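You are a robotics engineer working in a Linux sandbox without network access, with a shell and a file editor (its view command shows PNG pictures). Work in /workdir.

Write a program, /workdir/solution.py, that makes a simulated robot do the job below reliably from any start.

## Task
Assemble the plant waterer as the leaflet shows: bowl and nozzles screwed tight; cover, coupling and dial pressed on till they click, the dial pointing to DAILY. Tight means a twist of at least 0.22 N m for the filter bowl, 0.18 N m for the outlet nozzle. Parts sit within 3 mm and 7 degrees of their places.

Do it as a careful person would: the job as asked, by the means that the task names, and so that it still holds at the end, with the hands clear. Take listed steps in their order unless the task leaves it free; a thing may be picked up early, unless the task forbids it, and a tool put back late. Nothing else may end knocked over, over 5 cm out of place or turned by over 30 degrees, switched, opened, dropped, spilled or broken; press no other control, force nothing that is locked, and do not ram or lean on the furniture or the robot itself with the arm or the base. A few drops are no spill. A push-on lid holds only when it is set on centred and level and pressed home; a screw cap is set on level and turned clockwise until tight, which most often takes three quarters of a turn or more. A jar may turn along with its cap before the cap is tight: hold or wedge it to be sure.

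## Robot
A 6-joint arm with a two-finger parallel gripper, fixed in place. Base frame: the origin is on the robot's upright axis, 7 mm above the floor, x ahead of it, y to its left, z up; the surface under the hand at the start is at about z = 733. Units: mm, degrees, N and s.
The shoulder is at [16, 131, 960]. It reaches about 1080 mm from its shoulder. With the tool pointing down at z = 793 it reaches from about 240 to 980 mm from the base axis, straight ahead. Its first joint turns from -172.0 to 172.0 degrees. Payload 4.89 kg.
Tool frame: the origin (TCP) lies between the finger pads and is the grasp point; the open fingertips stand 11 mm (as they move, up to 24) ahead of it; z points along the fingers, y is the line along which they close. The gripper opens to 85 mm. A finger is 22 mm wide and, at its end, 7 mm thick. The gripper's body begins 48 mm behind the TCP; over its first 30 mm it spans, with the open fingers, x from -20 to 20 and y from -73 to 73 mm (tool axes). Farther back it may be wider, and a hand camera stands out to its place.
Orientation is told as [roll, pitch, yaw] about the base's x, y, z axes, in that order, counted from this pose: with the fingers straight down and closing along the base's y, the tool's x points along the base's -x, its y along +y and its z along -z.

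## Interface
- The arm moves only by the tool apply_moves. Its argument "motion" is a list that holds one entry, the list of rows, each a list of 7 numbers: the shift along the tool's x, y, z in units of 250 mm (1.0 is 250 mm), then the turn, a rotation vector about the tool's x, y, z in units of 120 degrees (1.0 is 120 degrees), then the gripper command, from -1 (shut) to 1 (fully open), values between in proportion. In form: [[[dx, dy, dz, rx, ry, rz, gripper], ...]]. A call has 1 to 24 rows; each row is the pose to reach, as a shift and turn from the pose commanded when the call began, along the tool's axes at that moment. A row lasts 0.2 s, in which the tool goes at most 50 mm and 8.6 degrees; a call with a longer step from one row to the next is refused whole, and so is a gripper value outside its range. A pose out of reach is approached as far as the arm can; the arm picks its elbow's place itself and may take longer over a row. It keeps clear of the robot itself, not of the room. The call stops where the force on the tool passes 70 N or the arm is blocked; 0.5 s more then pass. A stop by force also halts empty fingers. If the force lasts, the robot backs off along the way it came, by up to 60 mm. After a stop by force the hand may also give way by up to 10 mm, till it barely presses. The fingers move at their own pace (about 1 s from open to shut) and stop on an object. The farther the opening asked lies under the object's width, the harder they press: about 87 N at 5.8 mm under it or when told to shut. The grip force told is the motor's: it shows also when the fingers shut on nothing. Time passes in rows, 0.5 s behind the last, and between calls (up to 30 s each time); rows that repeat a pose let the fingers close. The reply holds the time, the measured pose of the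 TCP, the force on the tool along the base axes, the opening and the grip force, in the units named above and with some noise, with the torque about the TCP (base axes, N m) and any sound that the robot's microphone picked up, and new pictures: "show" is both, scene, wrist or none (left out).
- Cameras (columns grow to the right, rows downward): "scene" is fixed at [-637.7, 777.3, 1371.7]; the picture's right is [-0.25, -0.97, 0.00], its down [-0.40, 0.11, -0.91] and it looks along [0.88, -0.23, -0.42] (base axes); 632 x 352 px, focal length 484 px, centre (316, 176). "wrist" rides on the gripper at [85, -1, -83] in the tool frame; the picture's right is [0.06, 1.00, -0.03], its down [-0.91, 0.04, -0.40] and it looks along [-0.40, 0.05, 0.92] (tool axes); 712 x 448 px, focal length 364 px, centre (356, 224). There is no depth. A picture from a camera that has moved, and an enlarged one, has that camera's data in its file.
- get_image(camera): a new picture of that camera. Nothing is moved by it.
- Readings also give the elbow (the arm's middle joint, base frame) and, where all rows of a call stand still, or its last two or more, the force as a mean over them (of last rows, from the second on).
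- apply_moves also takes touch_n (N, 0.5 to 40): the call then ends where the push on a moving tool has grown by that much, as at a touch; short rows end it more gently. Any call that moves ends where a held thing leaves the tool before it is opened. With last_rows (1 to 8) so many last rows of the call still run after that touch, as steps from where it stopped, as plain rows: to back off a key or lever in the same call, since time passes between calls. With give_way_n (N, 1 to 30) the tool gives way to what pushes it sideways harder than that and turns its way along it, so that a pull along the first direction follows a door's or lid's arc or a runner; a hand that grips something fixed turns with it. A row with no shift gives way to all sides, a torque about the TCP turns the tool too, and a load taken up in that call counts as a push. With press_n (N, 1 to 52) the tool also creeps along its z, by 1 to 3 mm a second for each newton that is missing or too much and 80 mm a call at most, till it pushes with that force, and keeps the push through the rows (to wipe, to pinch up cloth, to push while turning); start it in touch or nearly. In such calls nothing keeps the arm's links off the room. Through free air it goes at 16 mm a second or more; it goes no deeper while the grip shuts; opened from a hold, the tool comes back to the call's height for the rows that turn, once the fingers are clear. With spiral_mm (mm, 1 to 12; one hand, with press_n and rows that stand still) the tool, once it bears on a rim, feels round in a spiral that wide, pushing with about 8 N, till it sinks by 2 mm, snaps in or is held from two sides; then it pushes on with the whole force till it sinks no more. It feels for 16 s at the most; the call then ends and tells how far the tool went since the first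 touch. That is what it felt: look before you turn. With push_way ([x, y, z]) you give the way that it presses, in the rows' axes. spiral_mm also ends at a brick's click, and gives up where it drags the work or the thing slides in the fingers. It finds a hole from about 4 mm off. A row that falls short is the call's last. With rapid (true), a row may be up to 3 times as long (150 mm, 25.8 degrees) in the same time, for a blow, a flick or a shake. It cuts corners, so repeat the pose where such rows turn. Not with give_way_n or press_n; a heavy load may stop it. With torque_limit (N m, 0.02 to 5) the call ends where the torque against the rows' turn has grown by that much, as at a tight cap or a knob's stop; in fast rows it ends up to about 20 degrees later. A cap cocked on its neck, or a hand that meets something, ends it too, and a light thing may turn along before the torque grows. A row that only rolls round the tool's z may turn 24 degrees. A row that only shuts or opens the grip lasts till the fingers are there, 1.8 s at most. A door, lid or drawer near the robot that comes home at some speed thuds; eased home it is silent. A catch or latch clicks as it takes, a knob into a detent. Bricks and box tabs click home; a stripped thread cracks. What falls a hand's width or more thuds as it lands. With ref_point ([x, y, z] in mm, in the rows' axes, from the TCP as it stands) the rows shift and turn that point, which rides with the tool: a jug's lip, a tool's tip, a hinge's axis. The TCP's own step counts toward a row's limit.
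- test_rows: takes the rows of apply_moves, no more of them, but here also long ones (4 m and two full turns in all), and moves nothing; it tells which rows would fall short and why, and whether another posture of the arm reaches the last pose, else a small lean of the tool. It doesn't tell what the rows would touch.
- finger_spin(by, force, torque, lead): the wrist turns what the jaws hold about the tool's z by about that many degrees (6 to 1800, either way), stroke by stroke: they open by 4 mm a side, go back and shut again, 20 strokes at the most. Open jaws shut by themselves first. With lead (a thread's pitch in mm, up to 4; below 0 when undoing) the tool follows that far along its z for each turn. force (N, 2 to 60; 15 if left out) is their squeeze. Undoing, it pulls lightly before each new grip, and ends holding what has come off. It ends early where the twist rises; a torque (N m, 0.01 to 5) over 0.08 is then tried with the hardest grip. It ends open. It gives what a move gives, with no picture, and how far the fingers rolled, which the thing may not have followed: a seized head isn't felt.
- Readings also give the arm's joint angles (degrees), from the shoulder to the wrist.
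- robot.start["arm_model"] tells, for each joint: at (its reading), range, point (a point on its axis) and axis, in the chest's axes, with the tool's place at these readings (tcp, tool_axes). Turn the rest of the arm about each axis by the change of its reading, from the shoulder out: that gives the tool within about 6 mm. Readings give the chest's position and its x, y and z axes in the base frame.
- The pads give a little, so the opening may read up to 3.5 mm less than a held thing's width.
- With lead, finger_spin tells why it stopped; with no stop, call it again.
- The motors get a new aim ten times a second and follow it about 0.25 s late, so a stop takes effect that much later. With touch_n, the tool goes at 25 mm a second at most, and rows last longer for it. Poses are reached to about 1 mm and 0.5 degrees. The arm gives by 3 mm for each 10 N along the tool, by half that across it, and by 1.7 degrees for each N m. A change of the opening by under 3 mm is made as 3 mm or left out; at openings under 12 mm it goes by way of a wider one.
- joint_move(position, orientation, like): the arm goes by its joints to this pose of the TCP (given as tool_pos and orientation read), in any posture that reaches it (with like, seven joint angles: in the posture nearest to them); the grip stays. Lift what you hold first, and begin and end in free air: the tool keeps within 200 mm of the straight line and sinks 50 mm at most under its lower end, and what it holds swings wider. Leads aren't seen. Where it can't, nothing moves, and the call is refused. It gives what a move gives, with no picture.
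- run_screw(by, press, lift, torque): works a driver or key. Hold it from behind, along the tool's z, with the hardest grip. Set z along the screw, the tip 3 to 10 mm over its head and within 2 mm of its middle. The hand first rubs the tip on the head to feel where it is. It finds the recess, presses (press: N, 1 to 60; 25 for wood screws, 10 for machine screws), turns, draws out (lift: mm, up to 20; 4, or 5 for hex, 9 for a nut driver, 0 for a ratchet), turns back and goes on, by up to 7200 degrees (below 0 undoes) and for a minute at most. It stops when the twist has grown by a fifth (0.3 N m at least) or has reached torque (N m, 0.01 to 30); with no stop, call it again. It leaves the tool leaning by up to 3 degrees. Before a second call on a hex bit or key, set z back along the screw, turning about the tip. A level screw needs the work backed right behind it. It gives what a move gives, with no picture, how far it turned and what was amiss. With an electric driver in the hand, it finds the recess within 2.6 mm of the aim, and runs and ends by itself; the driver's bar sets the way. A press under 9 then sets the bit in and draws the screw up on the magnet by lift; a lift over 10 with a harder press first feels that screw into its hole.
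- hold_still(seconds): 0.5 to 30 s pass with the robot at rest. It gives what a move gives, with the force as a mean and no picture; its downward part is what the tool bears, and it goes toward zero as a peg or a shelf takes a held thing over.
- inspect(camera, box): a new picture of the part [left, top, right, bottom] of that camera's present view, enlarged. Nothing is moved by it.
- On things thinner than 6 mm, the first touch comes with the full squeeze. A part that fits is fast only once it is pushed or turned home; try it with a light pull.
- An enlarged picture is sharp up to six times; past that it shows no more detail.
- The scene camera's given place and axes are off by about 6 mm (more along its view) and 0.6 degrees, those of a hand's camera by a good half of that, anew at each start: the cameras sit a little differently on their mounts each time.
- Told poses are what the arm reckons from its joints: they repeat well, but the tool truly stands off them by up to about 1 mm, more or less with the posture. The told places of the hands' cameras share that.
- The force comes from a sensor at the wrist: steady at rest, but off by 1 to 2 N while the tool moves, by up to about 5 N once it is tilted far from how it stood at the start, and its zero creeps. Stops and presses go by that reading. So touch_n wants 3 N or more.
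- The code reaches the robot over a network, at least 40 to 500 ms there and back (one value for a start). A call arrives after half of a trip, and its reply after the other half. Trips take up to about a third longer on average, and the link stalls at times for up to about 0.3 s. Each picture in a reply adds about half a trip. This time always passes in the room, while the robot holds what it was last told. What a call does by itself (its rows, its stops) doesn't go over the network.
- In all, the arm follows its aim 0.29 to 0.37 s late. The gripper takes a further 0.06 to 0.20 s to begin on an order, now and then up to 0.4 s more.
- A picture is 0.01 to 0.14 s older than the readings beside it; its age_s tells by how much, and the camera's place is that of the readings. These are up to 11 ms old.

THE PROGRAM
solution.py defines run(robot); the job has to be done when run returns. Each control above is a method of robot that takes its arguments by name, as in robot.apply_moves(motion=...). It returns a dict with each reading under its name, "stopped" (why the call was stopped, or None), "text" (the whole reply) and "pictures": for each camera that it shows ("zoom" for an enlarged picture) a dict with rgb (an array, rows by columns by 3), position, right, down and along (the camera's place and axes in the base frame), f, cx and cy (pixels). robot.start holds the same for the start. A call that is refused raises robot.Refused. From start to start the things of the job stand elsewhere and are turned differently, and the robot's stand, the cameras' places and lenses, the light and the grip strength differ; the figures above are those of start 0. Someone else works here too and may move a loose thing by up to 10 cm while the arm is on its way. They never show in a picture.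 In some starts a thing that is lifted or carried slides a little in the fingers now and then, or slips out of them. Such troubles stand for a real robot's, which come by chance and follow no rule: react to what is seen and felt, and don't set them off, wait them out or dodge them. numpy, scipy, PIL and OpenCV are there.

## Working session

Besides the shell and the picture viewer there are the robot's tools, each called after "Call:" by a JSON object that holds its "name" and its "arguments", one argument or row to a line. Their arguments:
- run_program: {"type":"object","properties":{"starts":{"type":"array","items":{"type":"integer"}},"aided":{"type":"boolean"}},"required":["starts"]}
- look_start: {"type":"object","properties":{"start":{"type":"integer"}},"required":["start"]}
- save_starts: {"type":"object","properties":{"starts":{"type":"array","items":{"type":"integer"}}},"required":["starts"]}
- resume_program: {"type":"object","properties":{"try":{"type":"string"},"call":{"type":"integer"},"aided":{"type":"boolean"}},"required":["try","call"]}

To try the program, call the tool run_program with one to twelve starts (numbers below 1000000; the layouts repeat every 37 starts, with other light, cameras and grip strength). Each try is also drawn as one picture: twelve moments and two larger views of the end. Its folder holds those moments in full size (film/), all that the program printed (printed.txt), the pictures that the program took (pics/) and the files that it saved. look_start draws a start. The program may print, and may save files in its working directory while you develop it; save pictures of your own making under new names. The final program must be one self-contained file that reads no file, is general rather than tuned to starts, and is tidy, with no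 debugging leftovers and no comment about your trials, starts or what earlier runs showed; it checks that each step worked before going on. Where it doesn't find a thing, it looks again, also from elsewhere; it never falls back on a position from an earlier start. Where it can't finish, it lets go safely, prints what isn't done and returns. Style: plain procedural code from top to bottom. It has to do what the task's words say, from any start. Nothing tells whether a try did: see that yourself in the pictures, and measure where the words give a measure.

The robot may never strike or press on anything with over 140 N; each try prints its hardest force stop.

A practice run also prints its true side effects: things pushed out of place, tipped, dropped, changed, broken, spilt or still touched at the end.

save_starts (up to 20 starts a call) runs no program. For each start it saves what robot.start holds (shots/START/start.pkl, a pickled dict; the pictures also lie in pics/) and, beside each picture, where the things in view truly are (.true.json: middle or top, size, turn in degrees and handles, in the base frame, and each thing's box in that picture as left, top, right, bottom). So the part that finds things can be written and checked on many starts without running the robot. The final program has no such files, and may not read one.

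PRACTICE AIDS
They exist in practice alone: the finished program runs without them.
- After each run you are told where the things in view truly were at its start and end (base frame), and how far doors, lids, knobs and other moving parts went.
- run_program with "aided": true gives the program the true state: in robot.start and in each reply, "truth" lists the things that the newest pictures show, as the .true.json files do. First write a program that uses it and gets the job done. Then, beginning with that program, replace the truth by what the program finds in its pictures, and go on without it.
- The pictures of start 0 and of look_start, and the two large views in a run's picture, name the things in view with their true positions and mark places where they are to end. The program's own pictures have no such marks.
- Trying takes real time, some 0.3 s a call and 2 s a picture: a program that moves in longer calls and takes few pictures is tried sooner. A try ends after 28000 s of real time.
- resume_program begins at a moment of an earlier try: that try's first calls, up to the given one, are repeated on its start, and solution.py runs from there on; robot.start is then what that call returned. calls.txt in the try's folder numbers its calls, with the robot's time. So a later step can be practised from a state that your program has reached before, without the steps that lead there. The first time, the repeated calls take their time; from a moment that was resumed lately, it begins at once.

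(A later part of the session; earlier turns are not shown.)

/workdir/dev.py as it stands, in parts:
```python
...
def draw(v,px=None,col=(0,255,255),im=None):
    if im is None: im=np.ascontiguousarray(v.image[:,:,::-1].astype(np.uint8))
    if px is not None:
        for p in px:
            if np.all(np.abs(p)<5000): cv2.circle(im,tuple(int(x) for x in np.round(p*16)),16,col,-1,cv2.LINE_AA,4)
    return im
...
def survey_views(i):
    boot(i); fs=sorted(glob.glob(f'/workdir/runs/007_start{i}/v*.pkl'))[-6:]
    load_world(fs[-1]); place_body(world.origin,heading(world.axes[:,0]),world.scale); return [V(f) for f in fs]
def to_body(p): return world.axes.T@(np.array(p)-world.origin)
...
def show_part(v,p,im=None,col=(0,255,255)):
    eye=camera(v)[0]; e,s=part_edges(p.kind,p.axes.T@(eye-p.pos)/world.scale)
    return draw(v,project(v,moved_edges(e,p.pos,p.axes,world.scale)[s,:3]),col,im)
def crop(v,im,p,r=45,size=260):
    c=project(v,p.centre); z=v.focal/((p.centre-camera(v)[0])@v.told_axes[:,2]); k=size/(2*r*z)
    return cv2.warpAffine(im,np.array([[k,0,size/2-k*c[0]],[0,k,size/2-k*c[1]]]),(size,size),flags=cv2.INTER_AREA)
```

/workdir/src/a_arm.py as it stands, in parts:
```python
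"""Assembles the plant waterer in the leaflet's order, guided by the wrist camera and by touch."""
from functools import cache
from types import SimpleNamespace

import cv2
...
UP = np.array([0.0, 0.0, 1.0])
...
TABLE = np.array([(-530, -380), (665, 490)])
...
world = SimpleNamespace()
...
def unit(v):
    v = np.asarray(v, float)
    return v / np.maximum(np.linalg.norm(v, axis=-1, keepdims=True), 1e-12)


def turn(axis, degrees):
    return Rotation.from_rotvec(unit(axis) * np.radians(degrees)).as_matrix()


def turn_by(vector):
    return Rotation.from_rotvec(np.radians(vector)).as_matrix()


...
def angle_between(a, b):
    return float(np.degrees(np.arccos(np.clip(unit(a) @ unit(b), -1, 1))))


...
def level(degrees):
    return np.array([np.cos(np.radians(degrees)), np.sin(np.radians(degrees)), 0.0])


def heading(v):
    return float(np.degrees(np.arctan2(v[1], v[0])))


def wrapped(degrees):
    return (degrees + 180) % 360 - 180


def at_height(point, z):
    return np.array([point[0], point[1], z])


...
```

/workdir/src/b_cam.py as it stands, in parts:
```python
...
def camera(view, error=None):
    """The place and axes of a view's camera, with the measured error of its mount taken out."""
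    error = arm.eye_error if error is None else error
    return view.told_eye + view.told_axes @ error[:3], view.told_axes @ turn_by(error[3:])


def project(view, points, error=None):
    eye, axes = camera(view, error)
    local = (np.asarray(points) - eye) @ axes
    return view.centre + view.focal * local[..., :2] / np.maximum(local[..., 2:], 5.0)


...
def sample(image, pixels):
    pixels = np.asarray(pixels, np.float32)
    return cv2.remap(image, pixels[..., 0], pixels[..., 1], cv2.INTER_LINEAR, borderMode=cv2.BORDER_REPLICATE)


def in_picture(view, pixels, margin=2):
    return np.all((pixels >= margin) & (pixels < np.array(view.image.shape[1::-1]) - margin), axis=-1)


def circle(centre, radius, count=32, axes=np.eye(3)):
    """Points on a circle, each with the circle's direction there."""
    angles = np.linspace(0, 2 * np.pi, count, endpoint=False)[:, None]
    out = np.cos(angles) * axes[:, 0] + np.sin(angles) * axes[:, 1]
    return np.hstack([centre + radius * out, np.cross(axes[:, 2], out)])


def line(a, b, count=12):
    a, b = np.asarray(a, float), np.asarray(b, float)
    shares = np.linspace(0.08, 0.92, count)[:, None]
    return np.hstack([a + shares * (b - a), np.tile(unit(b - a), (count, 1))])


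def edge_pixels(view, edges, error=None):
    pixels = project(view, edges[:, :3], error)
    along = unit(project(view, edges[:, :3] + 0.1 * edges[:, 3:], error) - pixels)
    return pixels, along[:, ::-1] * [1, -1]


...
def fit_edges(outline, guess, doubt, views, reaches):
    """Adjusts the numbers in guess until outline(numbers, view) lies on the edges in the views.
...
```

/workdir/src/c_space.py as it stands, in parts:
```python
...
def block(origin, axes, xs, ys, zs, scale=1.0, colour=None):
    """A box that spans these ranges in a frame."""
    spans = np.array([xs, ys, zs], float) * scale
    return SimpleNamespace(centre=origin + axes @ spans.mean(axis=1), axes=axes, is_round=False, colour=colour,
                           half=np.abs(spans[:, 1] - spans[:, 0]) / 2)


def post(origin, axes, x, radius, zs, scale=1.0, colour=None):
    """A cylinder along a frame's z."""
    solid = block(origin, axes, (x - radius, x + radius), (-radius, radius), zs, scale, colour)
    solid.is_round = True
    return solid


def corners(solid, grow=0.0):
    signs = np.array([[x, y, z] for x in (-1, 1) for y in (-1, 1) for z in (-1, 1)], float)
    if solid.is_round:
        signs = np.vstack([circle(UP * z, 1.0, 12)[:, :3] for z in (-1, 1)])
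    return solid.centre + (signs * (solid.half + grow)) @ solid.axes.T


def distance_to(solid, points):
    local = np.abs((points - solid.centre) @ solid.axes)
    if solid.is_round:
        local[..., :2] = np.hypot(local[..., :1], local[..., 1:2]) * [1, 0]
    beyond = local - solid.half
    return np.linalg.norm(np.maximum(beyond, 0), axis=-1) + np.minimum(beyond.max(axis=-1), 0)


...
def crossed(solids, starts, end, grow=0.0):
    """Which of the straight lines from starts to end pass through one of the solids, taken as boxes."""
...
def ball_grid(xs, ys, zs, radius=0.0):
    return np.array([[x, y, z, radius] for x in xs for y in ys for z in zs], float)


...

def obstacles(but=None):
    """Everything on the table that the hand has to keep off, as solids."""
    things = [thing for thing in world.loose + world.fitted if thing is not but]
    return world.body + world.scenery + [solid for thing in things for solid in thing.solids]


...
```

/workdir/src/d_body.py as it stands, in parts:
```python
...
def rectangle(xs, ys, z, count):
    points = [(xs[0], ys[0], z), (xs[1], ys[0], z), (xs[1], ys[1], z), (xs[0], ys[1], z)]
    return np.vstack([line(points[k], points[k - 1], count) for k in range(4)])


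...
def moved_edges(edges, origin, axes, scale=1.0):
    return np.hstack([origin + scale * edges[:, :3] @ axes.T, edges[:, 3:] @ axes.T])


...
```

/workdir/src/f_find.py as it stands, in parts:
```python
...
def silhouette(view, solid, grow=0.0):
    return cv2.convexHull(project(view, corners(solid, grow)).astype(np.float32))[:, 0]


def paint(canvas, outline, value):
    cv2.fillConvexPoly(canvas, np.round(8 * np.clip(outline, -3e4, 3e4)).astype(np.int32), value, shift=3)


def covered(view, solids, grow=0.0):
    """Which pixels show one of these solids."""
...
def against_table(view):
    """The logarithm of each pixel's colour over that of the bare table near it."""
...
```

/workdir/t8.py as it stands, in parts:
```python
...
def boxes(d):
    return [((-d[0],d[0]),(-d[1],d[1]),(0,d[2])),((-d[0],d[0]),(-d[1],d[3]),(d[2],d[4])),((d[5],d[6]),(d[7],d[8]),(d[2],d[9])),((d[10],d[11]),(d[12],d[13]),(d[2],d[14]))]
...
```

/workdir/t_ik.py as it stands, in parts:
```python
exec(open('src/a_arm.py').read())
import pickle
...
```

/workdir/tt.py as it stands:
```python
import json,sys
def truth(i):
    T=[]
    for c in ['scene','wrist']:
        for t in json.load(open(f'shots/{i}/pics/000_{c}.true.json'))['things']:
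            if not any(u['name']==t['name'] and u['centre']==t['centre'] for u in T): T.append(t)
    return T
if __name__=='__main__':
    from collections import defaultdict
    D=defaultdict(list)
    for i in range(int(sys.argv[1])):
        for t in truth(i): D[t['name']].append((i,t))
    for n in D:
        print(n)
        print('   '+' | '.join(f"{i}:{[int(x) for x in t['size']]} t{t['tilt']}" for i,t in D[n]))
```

```bash
cd /workdir && cat > src/e_parts.py <<'E'


# ---------------------------------------------------------------- the parts

def round_kind(outline, grip, free, bores=(0, 0)):
    """A kind of round part, in a frame at its foot with z along its axis.

    outline: radius, height and the colour up to there, from foot to top. grip: the heights between which
    the pads hold it. free: the height that the fingers stay above when it is fitted. bores: the radii of
    the openings in its foot and top.
    """
    height = outline[-1][1]
    return SimpleNamespace(outline=np.array([point[:2] for point in outline], float), boxes=[], grip=grip, free=free,
                           colours=[point[2] for point in outline[1:]], height=height, through=min(bores),
                           radius=max(point[0] for point in outline),
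                           holes=[(0, 0, z, radius) for radius, z in zip(bores, (0, height)) if radius])


def square_kind(boxes, colour, free=0, holes=()):
    """A kind of part that is made of boxes, each given by its ranges. holes: x, y, z and radius."""
    height = max(zs[1] for _, _, zs in boxes)
    return SimpleNamespace(outline=np.zeros((0, 2)), boxes=boxes, grip=(0, height), free=free, colours=[colour],
                           height=height, radius=boxes[0][1][1], holes=holes)


DRIPPER_COLOURS = ("blue", "red", "yellow", "white")
KINDS = {
    "rack": square_kind([((-80, 80), (-55, 55), (0, 6)), ((-80, 80), (-55, 0), (6, 17.5)),
                         ((-80, 5), (15, 55), (6, 26)), ((40, 54), (5, 55), (6, 18.5))], "wood",
                        holes=[(x, -30, 17.5, 5) for x in (-60, -20, 20, 60)] + [(x, 35, 26, 8) for x in (-60, -15)]),
    "seal": round_kind([(21, 0), (21, 5, "black")], (0, 5), 0.8, (16.5, 16.5)),
    "screen": round_kind([(12.5, 0), *((12.5, z, "slate") for z in (5, 22.5, 27.5, 45, 50))], (0, 50), 20, (9.5, 9.5)),
    "bowl": round_kind([(21, 0), (21, 62, "blue"), (16, 68, "blue")], (0, 62), 36, (17, 0)),
    "battery": round_kind([(7, 0), (7, 33, "blue"), (7, 49, "yellow"), (2.7, 49, None), (2.7, 50.5, None)], (0, 49), 0),
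    "cover": square_kind([((-30.5, 30.5), (-18.5, 18.5), (0, 37))], "white", 12),
    "nozzle": round_kind([(12.7, 0), (12.7, 22, "black"), (10, 25, "black"), (2.4, 25, None), (2.4, 31.5, "black"),
                          (3.2, 31.5, None), (2, 38, "black")], (0, 22), 4, (9, 0)),
    "dial": round_kind([(14.7, 0), (14.7, 15, "orange"), (13.7, 16.5, "orange")], (0, 15), 3, (4.5, 0)),
    "coupling": round_kind([(14.7, 0), (14.7, 28, "orange"), (11, 32, "orange"), (12.5, 36, "grey"),
                            (11.5, 50, "grey")], (0, 28), 5, (8, 0)),
    **{colour + " dripper": round_kind([(4.4, 0), (4.4, 12, colour), (7.5, 12, None), (7.5, 21, colour)], (12, 21), 13)
       for colour in DRIPPER_COLOURS}}


def make_part(name, pos, axes):
    """A part at a pose, with the solids that it fills."""
    kind = KINDS[name]
    solids = [block(pos, axes, *box, world.scale, kind.colours[0]) for box in kind.boxes]
    solids += [post(pos, axes, 0, (r0 + r1) / 2, (z0, z1), world.scale, colour)
               for (r0, z0), (r1, z1), colour in zip(kind.outline, kind.outline[1:], kind.colours) if z1 > z0]
    return SimpleNamespace(name=name, kind=kind, pos=pos, axes=axes, solids=solids,
                           centre=pos + axes[:, 2] * kind.height * world.scale / 2)


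def nudged(part, numbers, frame=np.eye(3)):
    """A part's pose after a shift and a turn about its centre, both along the axes of a frame."""
    spin = turn_by(frame @ numbers[3:])
    return part.centre + frame @ numbers[:3] + spin @ (part.pos - part.centre), spin @ part.axes


@cache
def sharp_edges(name):
    kind = KINDS[name]
    rims = [(0, 0, z, radius) for radius, z in kind.outline] + list(kind.holes)
    edges = [circle(np.array(rim[:3]), rim[3], int(10 + 1.6 * rim[3])) for rim in rims]
    for xs, ys, zs in kind.boxes:
        edges += [rectangle(xs, ys, z, 14) for z in zs]
        edges += [line((x, y, zs[0]), (x, y, zs[1]), int(zs[1] - zs[0]) // 4) for x in xs for y in ys]
    return np.vstack(edges)


def part_edges(name, eye):
    """The edges and flanks of a kind of part, and which are in sight from a place in its frame."""
    kind, edges, bearing = KINDS[name], [sharp_edges(name)], heading(eye)
    if kind.boxes:
        return edges[0], ~crossed([block(0, np.eye(3), *box) for box in kind.boxes], edges[0][:, :3], eye, -0.1)
    for (r0, z0), (r1, z1) in zip(kind.outline, kind.outline[1:]):
        if z1 > z0:
            at_eye = r0 + (r1 - r0) * (eye[2] - z0) / (z1 - z0)
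            spread = np.degrees(np.arccos(np.clip(at_eye / max(np.hypot(*eye[:2]), 1e-6), -1, 1)))
            for out in (level(bearing + spread), level(bearing - spread)):
                edges.append(line(r0 * out + z0 * UP, r1 * out + z1 * UP, int(2 + (z1 - z0) / 2)))
    edges = np.vstack(edges)
    ray = edges[:, None, :3] + unit(eye - edges[:, None, :3]) * np.geomspace(0.7, 60, 14)[:, None]
    radius, z = np.hypot(ray[..., 0], ray[..., 1]), ray[..., 2]
    inside = (radius > kind.through) & (radius < np.interp(z, kind.outline[:, 1], kind.outline[:, 0]) - 0.05)
    return edges, ~np.any(inside & (z > 0.05) & (z < kind.height - 0.05), axis=1)


def fit_part(part, views, doubt, reaches, others, frame=np.eye(3)):
    """The part, moved so that its outline lies on the edges in the views, and the share of it that does."""
    near = [solid for solid in others if distance_to(solid, part.centre) < 90]

    def outline(numbers, view):
        pos, axes = nudged(part, numbers, frame)
        eye = camera(view)[0]
        edges, seen = part_edges(part.name, axes.T @ (eye - pos) / world.scale)
        edges = moved_edges(edges, pos, axes, world.scale)
        seen &= ~crossed(near, edges[:, :3], eye, -0.5) & ~crossed(view.fingers, edges[:, :3], eye, 0.7)
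        return *edge_pixels(view, edges), seen, view.focal / max((part.centre - eye) @ view.told_axes[:, 2], 50)

    numbers, share = fit_edges(outline, np.zeros(6), doubt, views, reaches)
    return make_part(part.name, *nudged(part, numbers, frame)), share
E
cat >> src/f_find.py <<'E'


def ramp(x, low, high):
    return np.clip((x - low) / (high - low), 0, 1).astype(np.float32)


def colour_maps(view):
    """For each colour, how well each pixel has it, from 0 to 1."""
    if not hasattr(view, "maps"):
        tones = against_table(view)
        red, green, blue = np.moveaxis(tones, 2, 0)
        tint = red - (green + blue) / 2 + 0.866j * (green - blue)
        strength, hue, light = np.abs(tint), np.angle(tint, deg=True), tones.max(axis=2)
        view.maps = {name: ramp(np.abs(wrapped(hue - middle)), spread + 12, spread) * ramp(strength, weak, strong)
                     for name, middle, spread, weak, strong in (
                         ("blue", -147, 22, 0.2, 0.55), ("slate", -140, 25, 0.04, 0.13), ("red", 3, 19, 0.35, 0.9),
                         ("orange", 29, 14, 0.4, 1.1), ("yellow", 54, 10, 0.3, 0.7), ("wood", 36, 18, 0.15, 0.35))}
        view.maps["black"] = ramp(light, -0.45, -0.9) * ramp(strength, 0.45, 0.25)
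        view.maps["white"] = ramp(light, 0.05, 0.45) * ramp(strength, 0.35, 0.2)
        view.maps["grey"] = ramp(strength, 0.4, 0.2) * ramp(np.abs(light) + 2 * strength, 0, 0.3) - view.maps["black"]
    return view.maps


def in_sight(view, part, others):
    eye = camera(view)[0]
    size = max(part.kind.radius, part.kind.height / 2)
    depth = (part.centre - eye) @ view.told_axes[:, 2]
    return (depth > 80 and in_picture(view, project(view, part.centre), 0.7 * size * view.focal / depth)
            and not crossed(view.fingers, part.centre[None], eye, 60 * size / depth)[0]
            and not crossed(others, part.centre[None] + 4 * UP, eye, -1)[0])


def likeness(view, part, others, shifts):
    """How well a part's colours fill its outline in a view, and not its surroundings, for each shift of it."""
    eye = camera(view)[0]
    depth = (part.centre - eye) @ view.told_axes[:, 2]
    shapes = [(silhouette(view, solid), solid.colour)
              for solid in sorted(part.solids, key=lambda solid: -distance_to(solid, eye))
              if not crossed(others, solid.centre[None] + 4 * UP, eye, -1)[0]]
    for *spot, radius in part.kind.holes:
        middle = part.pos + world.scale * part.axes @ spot
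        if (eye - middle) @ part.axes[:, 2] * (1 if spot[2] else -1) > 0:
            rim = circle(middle, radius * world.scale, 12, part.axes)[:, :3]
            shapes.append((project(view, rim), "gap" if part.name == "seal" else "black"))
    if not shapes:
        return np.zeros(len(shifts))
    band = int(np.clip(4 * view.focal / depth, 3, 8))
    points = np.vstack([outline for outline, _ in shapes])
    corner = np.floor(points.min(axis=0)) - band - 2
    canvas = np.zeros((points.max(axis=0) - corner + band + 4).astype(int)[::-1], np.uint8)
    names = ["gap"] + [colour for _, colour in shapes]
    for outline, colour in shapes:
        paint(canvas, outline - corner, names.index(colour))
    around = cv2.distanceTransform((canvas == 0).astype(np.uint8), cv2.DIST_L2, 3)
    around = (around > 0) & (around < band + 0.5)
    moves = project(view, part.centre + shifts) - project(view, part.centre)
    pad = int(np.abs(moves).max()) + 1
    size = np.array(canvas.shape[::-1]) + 2 * pad
    areas = {colour: canvas == names.index(colour) for colour in set(names) - {"gap", None}}
    total, match = sum(area.sum() for area in areas.values()) + 1, np.zeros((2 * pad + 1, 2 * pad + 1), np.float32)
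    for colour, area in areas.items():
        pattern = (area - around * area.sum() / around.sum()) / total
        patch = cv2.getRectSubPix(colour_maps(view)[colour], size, corner - pad + (size - 1) / 2)
        match += cv2.matchTemplate(patch, pattern.astype(np.float32), cv2.TM_CCORR)
    return sample(match, (moves + pad)[None])[0]


def best_shift(part, views, others, reach):
    """The part, shifted by up to reach to where it matches the views best, and that match."""
    steps = np.linspace(-reach, reach, 15)
    shifts = ball_grid(steps, steps, (0,))[:, :3]
    matches = [likeness(view, part, others, shifts) for view in views if in_sight(view, part, others)]
    if not matches:
        return 0.0, part
    match = np.sum(matches, axis=0) / (len(matches) + 0.15)
    return float(match.max()), make_part(part.name, part.pos + shifts[match.argmax()], part.axes)


def resting(name, spot, axes):
    """A part with its centre over a spot and its lowest point at the spot's height."""
    part = make_part(name, np.zeros(3), axes)
    lowest = min(corners(solid)[:, 2].min() for solid in part.solids)
    return make_part(name, spot - at_height(part.centre, lowest), axes)


def ways_to_rest(name):
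    on_side, over = turn((0, 1, 0), 90), turn((0, 1, 0), 180)
    if name == "rack":
        return [turn(UP, yaw) for yaw in range(0, 360, 10)]
    if name == "cover":
        return [turn(UP, yaw) @ axes for yaw in range(0, 180, 15) for axes in (np.eye(3), on_side)]
    if name == "seal":
        return [np.eye(3)]
    return [np.eye(3)] + [over] * (name != "nozzle") + [turn(UP, yaw) @ on_side for yaw in range(0, 360, 20)]


def table_grid(step):
    xs, ys = np.meshgrid(*(np.arange(low, high, step) for low, high in TABLE.T))
    return world.origin + np.stack([xs, ys, 0 * xs], axis=-1) @ world.axes.T


def top_under(points, solids, grow=0.0):
    """The height of the highest of these solids under each point, or the table's."""
    top = np.full(points.shape[:-1], world.table)
    for solid in solids:
        over = distance_to(solid, points * (1, 1, 0) + solid.centre * UP) < grow
        top[over] = np.maximum(top[over], corners(solid)[:, 2].max())
    return top


def likely_spots(name, views, grid, count):
    """The spots of a grid over which the views agree best on a patch of a part's colour and size."""
    kind = KINDS[name]
    points, size = grid + UP * min(kind.height / 2 + 4, 22), (kind.radius + kind.height / 2) / 2 * world.scale
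    total, seen = np.zeros(grid.shape[:2], np.float32), np.full(grid.shape[:2], 0.5, np.float32)
    for view in views:
        colours = sum(colour_maps(view)[colour] for colour in set(kind.colours) - {None, "grey"})
        width = 2 * size * view.focal / (view.told_eye[2] - world.table)
        patches = cv2.blur(colours, (int(width) | 1,) * 2) - cv2.blur(colours, (int(2.2 * width) | 1,) * 2)
        pixels = project(view, points)
        free = in_picture(view, pixels) * sample(1 - covered(view, view.fingers, 1).astype(np.float32), pixels)
        total += free * sample(patches, pixels)
        seen += free
    total, spots = cv2.blur(total / seen, (3, 3)), []
    while len(spots) < count and total.max() > 0.03:
        spots.append(grid[np.unravel_index(total.argmax(), total.shape)])
        total[np.linalg.norm((grid - spots[-1])[..., :2], axis=-1) < 1.3 * size + 5] = 0
    return spots


def candidates(name, views, grid, ground, count):
    """Poses in which a kind of part may be, each with how well it matches the views."""
    found, reach = [], 14 + KINDS[name].radius / 3
    for spot in likely_spots(name, views, grid, count):
        near = [solid for solid in ground if distance_to(solid, spot) < 80]
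        levels = {world.table} | {float(top_under(spot[None], [solid], 12)[0]) for solid in near if solid.colour}
        tries = [best_shift(resting(name, at_height(spot, z), axes), views, near, reach)
                 for z in levels for axes in ways_to_rest(name) if z == world.table or name != "rack"]
        for match, part in sorted(tries, key=lambda one: -one[0])[:2]:
            if match > 0.2:
                found.append(max((best_shift(make_part(name, *nudged(part, np.array([0, 0, 0, 0, 0, yaw]))),
                                             views, near, 4) for yaw in (-8, -4, 0, 4, 8)), key=lambda one: one[0]))
    return found


def overlap(part, other):
    return (min(distance_to(solid, part.centre) for solid in other.solids) < 0.5 * min(part.kind.radius, 13)
            or min(distance_to(solid, other.centre) for solid in part.solids) < 0.5 * min(other.kind.radius, 13))


def recognise(names, views):
    """The rack and as many of the named parts as the views show."""
    grid = table_grid(4)
    ground = world.body + [solid for part in world.fitted for solid in part.solids]
    parts = [rack for _, rack in sorted(candidates("rack", views, grid, ground, 4), key=lambda one: -one[0])[:1]]
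    parts = [fit_part(rack, views, (4, 4, 0.1, 0.1, 0.1, 3), (6, 4, 2), ground)[0] for rack in parts]
    racks = len(parts)
    ground = ground + [solid for rack in parts for solid in rack.solids]
    grid[..., 2] = top_under(grid, [solid for solid in ground if solid.colour])
    found = [one for name in sorted(set(names)) for one in candidates(name, views, grid, ground, 2 * names.count(name) + 4)]
    world.debug=found
    missing = list(names)
    for match, part in sorted(found, key=lambda one: -one[0]):
        if part.name in missing and not any(overlap(part, other) for other in parts[racks:] + world.fitted):
            missing.remove(part.name)
            part.match=match
            parts.append(part)
    return parts
E
cat > t_rec.py <<'E'
exec(open('dev.py').read())
GT=pickle.load(open('gt.pkl','rb'))
for i in map(int,sys.argv[1:]):
    vs=survey_views(i); world.loose=[];world.fitted=[];world.scenery=[]
    G=[make_part(*g) for g in GT[i]]; t=time.time()
    P=recognise([g.name for g in G],vs); s=f'{i} t{time.time()-t:.0f} rack{wrapped(heading(P[0].axes[:,0])-heading(world.axes[:,0])):.0f} '
    seal=[g for g in G if g.name=='seal'][0]; s+=str((P[0].axes.T@(seal.pos-P[0].pos)/world.scale).round())
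    for g in G:
        c=[p for p in P if p.name==g.name]
        false=max([m for m,p in world.debug if p.name==g.name and all(np.linalg.norm(p.centre-h.centre)>12 for h in G if h.name==g.name)]+[0])
        if not c: s+=f' MISSING {g.name}'; continue
        p=min(c,key=lambda p:np.linalg.norm(p.centre-g.centre)); d=np.linalg.norm(p.centre-g.centre); a=angle_between(p.axes[:,2],g.axes[:,2])
        s+=f' {g.name[:4]}{p.match*100:.0f}/{false*100:.0f}'+(f'!!d{d:.0f}a{a:.0f}' if d>3 or a>12 else '')
    print(s)
E
(python t_rec.py 0 1 2 3 4 5 > /tmp/o1 2>&1 & python t_rec.py 6 7 8 9 10 11 > /tmp/o2 2>&1; wait); cat /tmp/o1 /tmp/o2
```

```text
0 t14 rack-4 [47. 30. 19.] MISSING seal scre66/47 batt55/36 batt57/36 blue76/62 red 54/45 yell57/42 whit46/29 bowl83/51 cove61/25 dial55/52 coup45/45!!d18a177 nozz75/70 nozz70/70 nozz68/70 nozz65/70
1 t12 rack-32 [45. 31. 19.] seal24/24!!d829a1 scre57/40 batt70/34 batt65/34 blue83/65 red 77/44 yell77/33 whit59/40 bowl80/47 cove72/44 dial60/60!!d511a89 coup28/52!!d504a73 nozz74/69 nozz68/69 nozz68/69 nozz68/69
2 t13 rack-46 [47. 30. 19.] MISSING seal scre60/41 batt63/40 batt62/40 blue69/66 red 74/58 yell76/48 whit56/56!!d554a1 bowl81/50 cove55/37 dial54/43 MISSING coupling nozz63/69 nozz71/69 nozz75/69 nozz70/69
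3 t11 rack4 [48. 32. 19.] MISSING seal scre63/43 batt72/32 batt72/32!!d309a178 blue79/58 red 76/0 yell80/39 whit52/29 bowl82/54 cove66/42 dial67/61!!d7a90 coup52/52!!d15a90 nozz70/78 nozz80/78 nozz67/78 nozz59/78
4 t13 rack-5 [46. 33. 19.] seal23/23!!d284a1 scre58/56 batt69/41 batt63/41 blue74/64 red 64/45 yell77/49 whit27/27!!d386a91 bowl78/0 cove56/34 dial63/63!!d147a90 coup34/53!!d130a56 nozz73/68 nozz73/68 nozz66/68 nozz71/68
5 t13 rack-11 [47. 30. 19.] seal27/27!!d293a2 scre62/43 batt57/33 batt53/33 blue67/58 red 71/35 yell61/35 whit46/44 bowl77/49 cove63/22 dial61/61!!d367a90 coup31/41!!d370a47 nozz73/70 nozz75/70 nozz73/70 nozz67/70
6 t9 rack34 [47. 31. 18.] MISSING seal scre54/50 batt67/38 batt67/38!!d279a180 blue80/61 red 66/50 yell71/51 whit38/38!!d229a92 bowl76/46!!d1a178 cove70/41 dial68/40 coup44/32 nozz51/62 nozz69/62 nozz62/62 nozz70/62
7 t10 rack2 [47. 29. 20.] MISSING seal scre66/43 batt65/34 batt56/34 blue73/58 red 68/36 yell78/35 whit73/39 bowl79/69 cove74/49 dial68/56!!d1a179 coup60/41 nozz53/64 nozz69/64 nozz68/64 nozz71/64
8 t13 rack14 [50. 25. 19.] MISSING seal scre51/48 batt67/37 batt60/37 blue78/66 red 73/37 yell55/32 whit56/30 bowl84/50!!d2a178 cove68/42 dial61/56 coup54/35 nozz58/34 nozz48/34 nozz46/34 nozz50/34
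9 t11 rack-25 [47. 30. 19.] seal23/23!!d635a0 scre45/40 batt62/42 batt59/42 blue81/61 red 64/36 yell74/35 whit72/33 bowl79/44 cove74/56 dial54/54!!d0a179 coup60/31 nozz74/60 nozz72/60 nozz58/60!!d1a75 nozz64/60
10 t14 rack5 [46. 31. 18.] seal22/22!!d279a1 scre66/46 batt58/32 batt59/32!!d8a2 blue76/61 red 70/48 yell72/47 whit42/30 bowl82/0!!d2a179 cove46/32 coup28/48!!d395a158 nozz72/66 nozz70/66 nozz73/66 nozz74/66 dial57/57!!d409a89
11 t14 rack-17 [47. 36. 19.] MISSING seal scre49/43 batt63/33 batt66/33 blue79/62 red 77/39 yell81/41 whit53/42 bowl76/50!!d1a178 cove52/39 dial56/56 coup53/30 nozz66/65 nozz70/65 nozz58/65 nozz58/65
```

```bash
cd /workdir && python - <<'E'
s=open('src/f_find.py').read()
s=s.replace('''def best_shift(part, views, others, reach):''','''def grain_map(view):
    """The direction of the edges at each pixel, as a vector at twice their angle that is short where they are weak."""
    if not hasattr(view, "grain"):
        tones = cv2.GaussianBlur(np.log(view.image + 25), (0, 0), 0.7)
        dy, dx = np.gradient(tones, axis=(0, 1))
        xx, yy, xy = (cv2.GaussianBlur(np.sum(product, axis=2), (0, 0), 0.6) for product in (dx * dx, dy * dy, dx * dy))
        view.grain = np.dstack([xx - yy, 2 * xy]) / (xx + yy + cv2.blur(xx + yy, (9, 9)) + 0.002)[..., None]
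    return view.grain


def sharpness(view, part, others, shifts):
    """How well a part's edges lie on edges in a view, for each shift of it."""
    eye = camera(view)[0]
    edges, seen = part_edges(part.name, part.axes.T @ (eye - part.pos) / world.scale)
    edges = moved_edges(edges[seen], part.pos, part.axes, world.scale)
    edges = edges[~crossed(others, edges[:, :3], eye, -0.5)]
    if not len(edges):
        return np.zeros(len(shifts))
    pixels, (nx, ny) = (lambda found: (found[0], found[1].T))(edge_pixels(view, edges))
    moves = project(view, part.centre + shifts) - project(view, part.centre)
    grain = sample(grain_map(view), moves[:, None] + pixels)
    return np.sum(grain * np.column_stack([nx * nx - ny * ny, 2 * nx * ny]), axis=(1, 2)) / (len(edges) + 5)


def best_shift(part, views, others, reach):''')
s=s.replace('''    matches = [likeness(view, part, others, shifts) for view in views if in_sight(view, part, others)]
''','''    views = [view for view in views if in_sight(view, part, others)]
    matches = [likeness(view, part, others, shifts) for view in views]
    if reach < 5 or part.name == "seal":
        matches = [(match + 2 * sharpness(view, part, others, shifts)) / 2 for view, match in zip(views, matches)]
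''')
s=s.replace("    return float(match.max()), make_part(part.name, part.pos + shifts[match.argmax()], part.axes)","    p=make_part(part.name, part.pos + shifts[match.argmax()], part.axes)\n    if reach<5: p.col=np.mean([likeness(view,p,others,shifts[:1]*0)[0] for view in views]); p.edge=np.mean([sharpness(view,p,others,shifts[:1]*0)[0] for view in views]); p.n=len(views)\n    return float(match.max()), p")
s=s.replace("if match > 0.2:","if match > 0.12:")
s=s.replace("for low, high in TABLE.T))","for low, high in (TABLE + [(10, 0), (-20, -40)]).T))")
open('src/f_find.py','w').write(s)
E
cat > t_rec.py <<'E'
exec(open('dev.py').read())
GT=pickle.load(open('gt.pkl','rb'))
for i in map(int,sys.argv[1:]):
    vs=survey_views(i); world.loose=[];world.fitted=[];world.scenery=[]
    G=[make_part(*g) for g in GT[i]]; t=time.time()
    P=recognise([g.name for g in G],vs); s=f'{i} t{time.time()-t:.0f} '
    R=[]
    for m,p in world.debug:
        g=min([g for g in G if g.name==p.name],key=lambda g:np.linalg.norm(p.centre-g.centre))
        h=min(G,key=lambda g:np.linalg.norm(p.centre-g.centre))
        R.append((i,p.name,m,p.col if hasattr(p,'col') else 0,getattr(p,'edge',0),getattr(p,'n',0),np.linalg.norm(p.centre-g.centre),angle_between(p.axes[:,2],g.axes[:,2]),h.name if np.linalg.norm(p.centre-h.centre)<35 else to_body(p.centre).round().tolist()))
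    pickle.dump(R,open(f'/tmp/rec{i}.pkl','wb'))
    for g in G:
        c=[p for p in P if p.name==g.name]
        if not c: s+=f' MISSING {g.name}'; continue
        p=min(c,key=lambda p:np.linalg.norm(p.centre-g.centre)); d=np.linalg.norm(p.centre-g.centre); a=angle_between(p.axes[:,2],g.axes[:,2])
        if d>3 or a>12: s+=f' {g.name}{p.match*100:.0f}!!d{d:.0f}a{a:.0f}'
    print(s)
E
cat > t_rec2.py <<'E'
import pickle,numpy as np
R=[r for i in range(12) for r in pickle.load(open(f'/tmp/rec{i}.pkl','rb'))]
for n in sorted({r[1] for r in R}):
    T=sorted([r for r in R if r[1]==n and r[6]<3 and r[7]<12],key=lambda r:r[2]); F=sorted([r for r in R if r[1]==n and r[6]>15],key=lambda r:-r[2])
    f=lambda r:f'{r[0]}:{r[2]*100:.0f}({r[3]*100:.0f},{r[4]*100:.0f},n{r[5]})'
    print(n,'T',*[f(r) for r in T[:3]],'med',f(T[len(T)//2]) if T else '',' F',*[f(r)+str(r[8]) for r in F[:4]])
E
(python t_rec.py 0 1 2 3 4 5 > /tmp/o1 2>&1 & python t_rec.py 6 7 8 9 10 11 > /tmp/o2 2>&1; wait); cat /tmp/o1 /tmp/o2; python t_rec2.py
```

```text
0 t20  seal17!!d354a2 screen63!!d2a178 coupling41!!d18a171
1 t19  seal20!!d354a1
2 t21  seal15!!d307a2 screen58!!d1a179
3 t17  MISSING seal battery80!!d309a178 white dripper27!!d472a179 coupling50!!d16a86
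4 t22  seal20!!d283a1 screen57!!d2a179 white dripper25!!d384a90
5 t21  seal18!!d296a2 screen65!!d1a179 dial73!!d1a178
6 t14  seal15!!d382a1 screen63!!d1a179 battery79!!d280a180 white dripper34!!d232a88 bowl74!!d1a178
7 t16  MISSING seal screen67!!d1a180 dial78!!d1a179
8 t22  MISSING seal screen62!!d1a179
9 t18  seal22!!d492a0 battery74!!d200a178 white dripper61!!d4a179 dial67!!d1a179 nozzle59!!d1a75
10 t22  MISSING seal coupling44!!d19a177 dial61!!d1a178
11 t22  MISSING seal
battery T 10:65(62,39,n2) 0:67(58,42,n2) 5:68(62,42,n2) med 8:74(70,41,n5)  F 9:46(43,27,n3)blue dripper 9:46(47,30,n1)battery 2:45(44,27,n2)battery 4:40(43,21,n2)white dripper
blue dripper T 2:67(72,35,n3) 7:67(76,33,n4) 5:68(69,36,n5) med 4:79(88,47,n1)  F 8:58(67,26,n5)battery 0:57(64,28,n3)battery 1:57(67,26,n4)battery 2:57(65,28,n3)battery
bowl T 11:76(86,45,n1) 0:78(84,40,n3) 9:79(83,42,n3) med 5:82(81,48,n2)  F 7:52(68,27,n1)bowl 8:45(51,21,n4)bowl 0:40(54,16,n3)bowl 1:40(51,18,n2)bowl
coupling T 5:55(51,32,n4) 5:55(51,32,n4) 11:55(54,31,n4) med 2:62(57,43,n1)  F 4:50(55,24,n4)coupling 3:50(59,27,n1)coupling 1:48(52,24,n5)coupling 10:44(47,22,n5)coupling
cover T 9:50(64,22,n2) 9:50(63,23,n2) 4:52(52,29,n4) med 0:75(63,48,n3)  F 8:48(42,34,n1)[367.0, 364.0, 17.0] 11:43(41,29,n1)[237.0, 319.0, 17.0] 11:42(39,29,n1)[237.0, 392.0, 28.0] 3:42(40,28,n1)[7.0, 442.0, 17.0]
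dial T 10:61(45,43,n2) 1:61(45,48,n1) 0:65(64,44,n1) med 5:71(62,44,n4)  F 3:60(70,35,n1)coupling 5:58(58,32,n4)coupling 4:57(62,28,n4)coupling 9:54(55,29,n4)coupling
nozzle T 8:43(49,22,n2) 8:51(47,29,n5) 8:53(50,32,n2) med 5:68(75,34,n5)  F 3:65(79,30,n3)nozzle 3:45(66,15,n3)nozzle 6:35(30,26,n1)[-269.0, 410.0, 12.0] 1:35(45,17,n1)[-504.0, 386.0, 12.0]
red dripper T 5:60(52,36,n4) 0:63(56,38,n4) 6:64(69,34,n2) med 7:71(77,43,n1)  F 6:38(50,19,n1)[-128.0, 396.0, 10.0] 4:37(46,17,n3)[147.0, -28.0, 42.0] 4:37(44,17,n3)[147.0, -29.0, 42.0] 11:34(33,21,n2)[-135.0, 401.0, 7.0]
screen T 11:56(51,33,n4) 1:57(61,31,n2) 9:57(47,36,n4) med 10:62(67,32,n3)  F 4:42(54,19,n2)bowl 4:42(54,19,n2)bowl 4:37(54,13,n2)bowl 4:37(54,13,n2)bowl
seal T med   F 11:30(17,23,n3)nozzle 0:30(14,25,n2)nozzle 11:29(10,25,n3)nozzle 1:27(17,20,n3)nozzle
white dripper T 9:56(53,33,n2) 10:56(43,37,n3) 0:60(48,39,n3) med 2:62(46,41,n5)  F 2:49(64,24,n1)coupling 2:43(64,18,n1)coupling 11:39(40,24,n1)[256.0, 340.0, 10.0] 11:37(44,21,n1)[256.0, 343.0, 7.0]
yellow dripper T 5:66(64,38,n3) 0:67(59,40,n5) 8:69(58,43,n3) med 10:76(76,42,n3)  F 6:41(48,21,n2)[200.0, -31.0, 44.0] 6:39(52,16,n2)[200.0, -28.0, 44.0] 4:37(48,14,n3)[196.0, -29.0, 42.0] 4:36(50,13,n3)[195.0, -27.0, 42.0]
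```

```bash
cd /workdir && python - <<'E'
s=open('src/f_find.py').read()
a=s.index('def best_shift('); b=s.index('def resting(')
s=s[:a]+'''def best_shift(part, views, others, reach):
    """The part, shifted by up to reach to where it matches the views best, and that match.

    Over a long reach the colours alone count, over a short one the edges too.
    """
    steps = np.linspace(-reach, reach, 15)
    shifts = ball_grid(steps, steps, (0,))[:, :3]
    views = [view for view in views if in_sight(view, part, others)]
    match = sum((likeness(view, part, others, shifts) for view in views), np.zeros(len(shifts)))
    if reach < 10:
        match = match / 2 + sum(sharpness(view, part, others, shifts) for view in views)
    return make_part(part.name, part.pos + shifts[match.argmax()], part.axes), match.max() / (len(views) + 0.15)


def best_of(tries, count):
    return sorted(tries, key=lambda one: -one[1])[:count]


'''+s[b:]
a=s.index('def likely_spots(')
s=s[:a]+'''def likely_spots(name, views, grid):
    """The spots of a grid over which the views agree best on a patch of a part's colour and size, best first."""
    kind = KINDS[name]
    points = grid + UP * min(kind.height / 2 + 6, 22, kind.height)
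    size = max(kind.radius, kind.radius / 2 + kind.height / 4) * world.scale
    total, seen = np.zeros(grid.shape[:2], np.float32), np.full(grid.shape[:2], 0.5, np.float32)
    for view in views:
        colours = sum(colour_maps(view)[colour] for colour in set(kind.colours) - {None, "grey"})
        width = 2 * size * view.focal / (view.told_eye[2] - world.table)
        patches = cv2.blur(colours, (int(width) | 1,) * 2) - 1.3 * cv2.blur(colours, (int(2.2 * width) | 1,) * 2)
        pixels = project(view, points)
        free = in_picture(view, pixels) * sample(1 - covered(view, view.fingers, 1).astype(np.float32), pixels)
        total += free * sample(np.maximum(patches, 0), pixels)
        seen += free
    total = cv2.blur(total / seen, (3, 3))
    for _ in range(25):
        spot = grid[np.unravel_index(total.argmax(), total.shape)]
        total[np.linalg.norm((grid - spot)[..., :2], axis=-1) < size + 8] = 0
        yield spot


def match_near(name, spot, views, ground, parts):
    """The pose near a spot in which a kind of part matches the views best, and that match."""
    near = [solid for solid in ground + solids_of(parts) if distance_to(solid, spot) < 70]
    levels = {world.table}
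    if name != "rack":
        levels |= {float(top_under(spot[None], [solid], 12)[0]) for solid in ground if solid.colour}
    tries = [best_shift(resting(name, at_height(spot, z), axes), views, near, 14 + KINDS[name].radius / 3)
             for z in sorted(levels) for axes in ways_to_rest(name)]
    tries = [best_shift(part, views, near, 6) for part, _ in best_of(tries, 9)]
    tries = [best_shift(make_part(name, *nudged(part, np.array([0, 0, 0, 0, 0, yaw]))), views, near, 3)
             for part, _ in best_of(tries, 2) for yaw in (-10, -5, 0, 5, 10)]
    return best_of([(part, match * (not overlaps(part, parts))) for part, match in tries], 1)[0]


def overlaps(part, others):
    return any(min(distance_to(solid, a.centre) for solid in b.solids) < 0.6 * min(a.kind.radius, 13)
               for other in others if {part.name, other.name} != {"seal", "screen"}
               for a, b in ((part, other), (other, part)))


def recognise(names, views):
    """The rack and as many of the named parts as the views show. Large things are looked for first."""
    grid, ground, racks, parts = table_grid(4), world.body, [], []
    for name in sorted({"rack", *names}, key=lambda name: (-KINDS[name].radius * KINDS[name].height ** 0.8, name)):
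        wanted, found = max(1, names.count(name)), []
        spots = [rack.pos + world.scale * rack.axes @ spot for rack in racks for spot in RACK_PLACES.get(name, ())]
        for spot in chain(spots, likely_spots(name, views, grid)):
            part, match = match_near(name, spot, views, ground, parts + world.fitted)
            part.match=match; world.tries+=1
            if match > 0.36 and not overlaps(part, [other for other, better in found if better > match]):
                found = [one for one in found if not overlaps(part, one[:1])] + [(part, match)]
            if sum(match > 0.56 for _, match in found) >= wanted:
                break
        found = [part for part, _ in best_of(found, wanted)]
        if name == "rack":
            racks = [fit_part(rack, views, (4, 4, 0.1, 0.1, 0.1, 3), (6, 4, 2), ground)[0] for rack in found]
            ground = ground + solids_of(racks)
            grid[..., 2] = top_under(grid, [solid for solid in ground if solid.colour])
        else:
            parts += found
    return racks + parts
'''
s=s.replace('''    if not shapes:
        return np.zeros(len(shifts))''','''    if part.name == "dial" and (eye - part.centre) @ part.axes[:, 2] > 0:
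        arrow = circle(2 * part.centre - part.pos, 4.5, 12, part.axes)[:, :3]
        shapes.append((project(view, arrow), "white"))
    if not shapes:
        return np.zeros(len(shifts))''')
s=s.replace("    pixels, (nx, ny) = (lambda found: (found[0], found[1].T))(edge_pixels(view, edges))\n","    pixels, normals = edge_pixels(view, edges)\n    nx, ny = normals.T\n")
s=s.replace('[over] * (name != "nozzle")','[over] * (name not in ("nozzle", "screen"))')
open('src/f_find.py','w').write(s)
s=open('src/c_space.py').read()
s=s.replace('''def obstacles(but=None):''','''def solids_of(parts):
    return [solid for part in parts for solid in part.solids]


def obstacles(but=None):''').replace('''    things = [thing for thing in world.loose + world.fitted if thing is not but]
    return world.body + world.scenery + [solid for thing in things for solid in thing.solids]''','''    return world.body + world.scenery + solids_of(part for part in world.loose + world.fitted if part is not but)''')
open('src/c_space.py','w').write(s)
s=open('src/a_arm.py').read()
s=s.replace("from functools import cache\n","from functools import cache\nfrom itertools import chain, product\n")
open('src/a_arm.py','w').write(s)
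s=open('src/e_parts.py').read()
s=s.replace("       for colour in DRIPPER_COLOURS}}\n","       for colour in DRIPPER_COLOURS}}\nRACK_PLACES = {\"seal\": [(47, 30, 18)], \"battery\": [(-60, 35, 6), (-15, 35, 6)]}\n")
open('src/e_parts.py','w').write(s)
E
cat > t_rec.py <<'E'
exec(open('dev.py').read())
GT=pickle.load(open('gt.pkl','rb'))
for i in map(int,sys.argv[1:]):
    vs=survey_views(i); world.loose=[];world.fitted=[];world.scenery=[]; world.tries=0
    G=[make_part(*g) for g in GT[i]]; t=time.time()
    P=recognise([g.name for g in G],vs); s=f'{i} t{time.time()-t:.0f} n{world.tries} '
    pickle.dump([(p.name,p.pos,p.axes) for p in P],open(f'/tmp/found{i}.pkl','wb'))
    for g in G:
        c=[p for p in P if p.name==g.name]
        if not c: s+=f' MISSING {g.name}'; continue
        p=min(c,key=lambda p:np.linalg.norm(p.centre-g.centre)); d=np.linalg.norm(p.centre-g.centre); a=angle_between(p.axes[:,2],g.axes[:,2])
        if d>3 or a>12: s+=f' {g.name}{p.match*100:.0f}!!d{d:.0f}a{a:.0f}'
    print(s,' low:',[f'{p.name}{p.match*100:.0f}' for p in P if p.match<.56])
E
(python t_rec.py 0 1 2 3 4 5 > /tmp/o1 2>&1 & python t_rec.py 6 7 8 9 10 11 > /tmp/o2 2>&1; wait); cat /tmp/o1 /tmp/o2
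```

```text
Traceback (most recent call last):
  File "/workdir/t_rec.py", line 13, in <module>
    print(s,' low:',[f'{p.name}{p.match*100:.0f}' for p in P if p.match<.56])
                                                                ^^^^^^^
AttributeError: 'types.SimpleNamespace' object has no attribute 'match'
Traceback (most recent call last):
  File "/workdir/t_rec.py", line 13, in <module>
    print(s,' low:',[f'{p.name}{p.match*100:.0f}' for p in P if p.match<.56])
                                                                ^^^^^^^
AttributeError: 'types.SimpleNamespace' object has no attribute 'match'
```

```bash
cd /workdir && sed -i 's/for p in P if p.match<.56/for p in P[1:] if p.match<.56/' t_rec.py; (python t_rec.py 0 1 2 3 4 5 > /tmp/o1 2>&1 & python t_rec.py 6 7 8 9 10 11 > /tmp/o2 2>&1; wait); cat /tmp/o1 /tmp/o2
```

```text
0 t17 n47   low: ['coupling47']
1 t6 n24   low: []
2 t7 n24   low: []
3 t15 n44  coupling49!!d16a89  low: ['coupling49']
4 t10 n48  nozzle66!!d13a179  low: ['white dripper50']
5 t7 n23   low: []
6 t21 n70  battery36!!d119a90  low: ['battery36']
7 t11 n44   low: ['nozzle54']
8 t13 n43   low: ['nozzle54', 'nozzle51']
9 t10 n44  white dripper62!!d4a179 nozzle59!!d1a76  low: []
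10 t22 n71   low: ['coupling56', 'white dripper56']
11 t7 n26   low: []
```

```bash
cd /workdir && cat > t9.py <<'E'
exec(open('dev.py').read())
GT=pickle.load(open('gt.pkl','rb')); ims=[]
for i,nm in [(0,'coupling'),(3,'coupling'),(4,'nozzle'),(6,'battery'),(9,'white dripper'),(9,'nozzle')]:
    vs=survey_views(i); G=[make_part(*g) for g in GT[i] if g[0]==nm]; P=[make_part(*g) for g in pickle.load(open(f'/tmp/found{i}.pkl','rb')) if g[0]==nm]
    e=lambda g,p:np.linalg.norm(p.pos-g.pos)
    g=max(G,key=lambda g:min(e(g,p) for p in P)); p=min(P,key=lambda p:e(g,p))
    print(i,nm,to_body(g.centre),g.axes[:,2])
    row=[crop(v,show_part(v,p),g,45,250) if k%2 else crop(v,draw(v),g,45,250) for k,v in enumerate([v for v in vs if in_picture(v,project(v,g.centre),0)])][:3]
    ims+=row+[np.zeros((250,250,3),np.uint8)]*(3-len(row))
grid(ims,6)
E
python t9.py
```

```text
0 coupling [-446.27  -55.19   15.44] [ 1.    0.08 -0.  ]
3 coupling [-314.6  -118.12   14.34] [-0.27 -0.96 -0.01]
4 nozzle [-34.82 176.48  11.99] [-0.98 -0.18  0.01]Traceback (most recent call last):
  File "/workdir/t9.py", line 8, in <module>
    row=[crop(v,show_part(v,p),g,45,250) if k%2 else crop(v,draw(v),g,45,250) for k,v in enumerate([v for v in vs if in_picture(v,project(v,g.centre),0)])][:3]
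                ~~~~~~~~~^^^^^
  File "<string>", line 42, in show_part
  File "/workdir/src/e_parts.py", line 75, in part_edges
    kind, edges, bearing = KINDS[name], [sharp_edges(name)], heading(eye)
                           ~~~~~^^^^^^
TypeError: unhashable type: 'types.SimpleNamespace'
```

View /workdir/v/a.png

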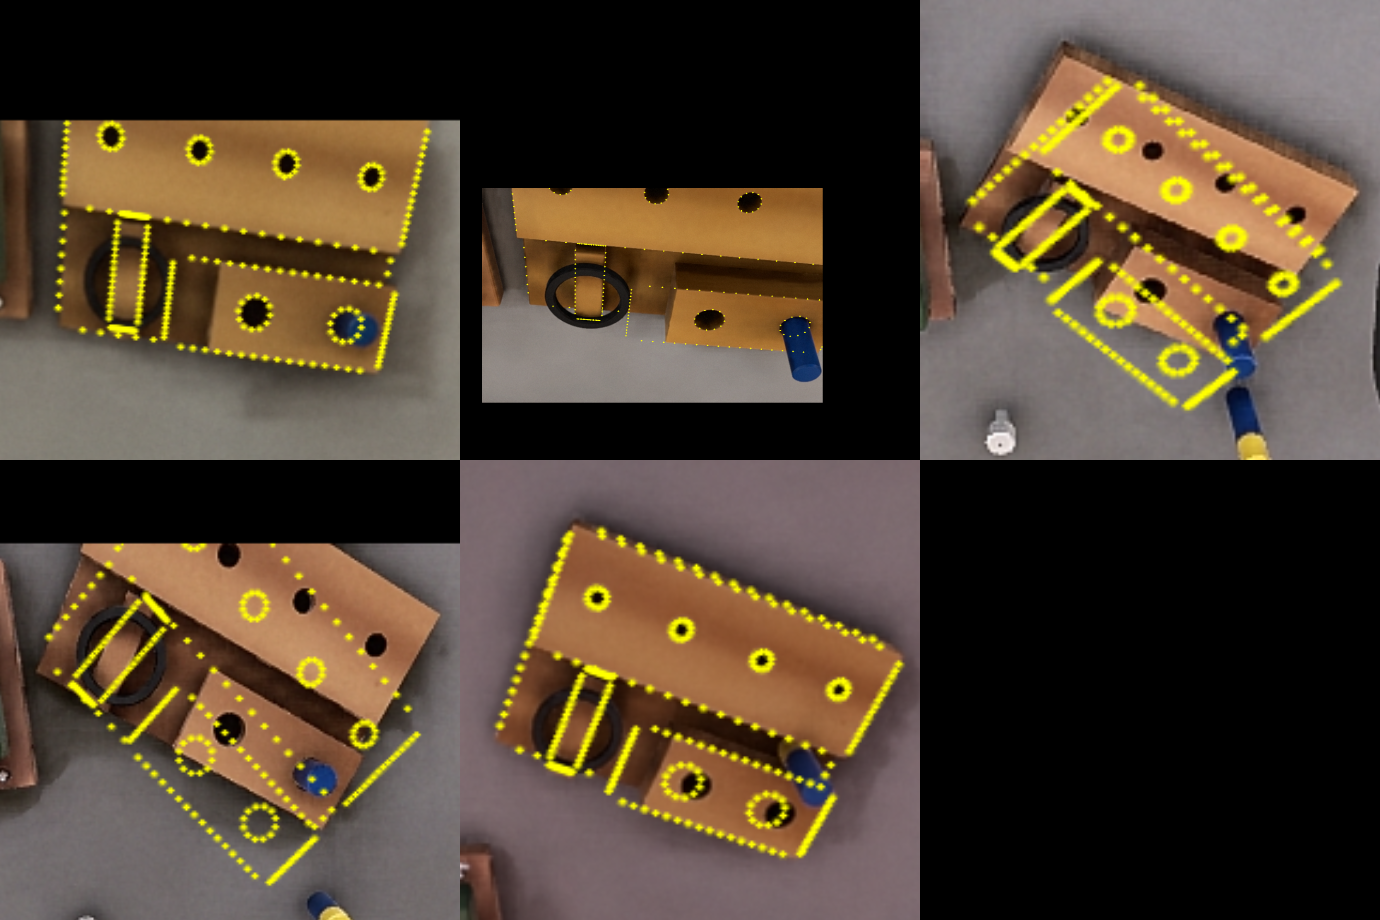

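```bash
cd /workdir && sed -i 's/part_edges(p.kind,/part_edges(p.name,/' dev.py && python t9.py
```

```text
0 coupling [-446.27  -55.19   15.44] [ 1.    0.08 -0.  ]
3 coupling [-314.6  -118.12   14.34] [-0.27 -0.96 -0.01]
4 nozzle [-34.82 176.48  11.99] [-0.98 -0.18  0.01]
6 battery [-402.59   -9.13   29.86] [-0.  0. -1.]
9 white dripper [-406.68   36.98   10.58] [ 0.   -0.02  1.  ]
9 nozzle [-33.82 -59.33  13.44] [ 0.98 -0.19 -0.01]
```

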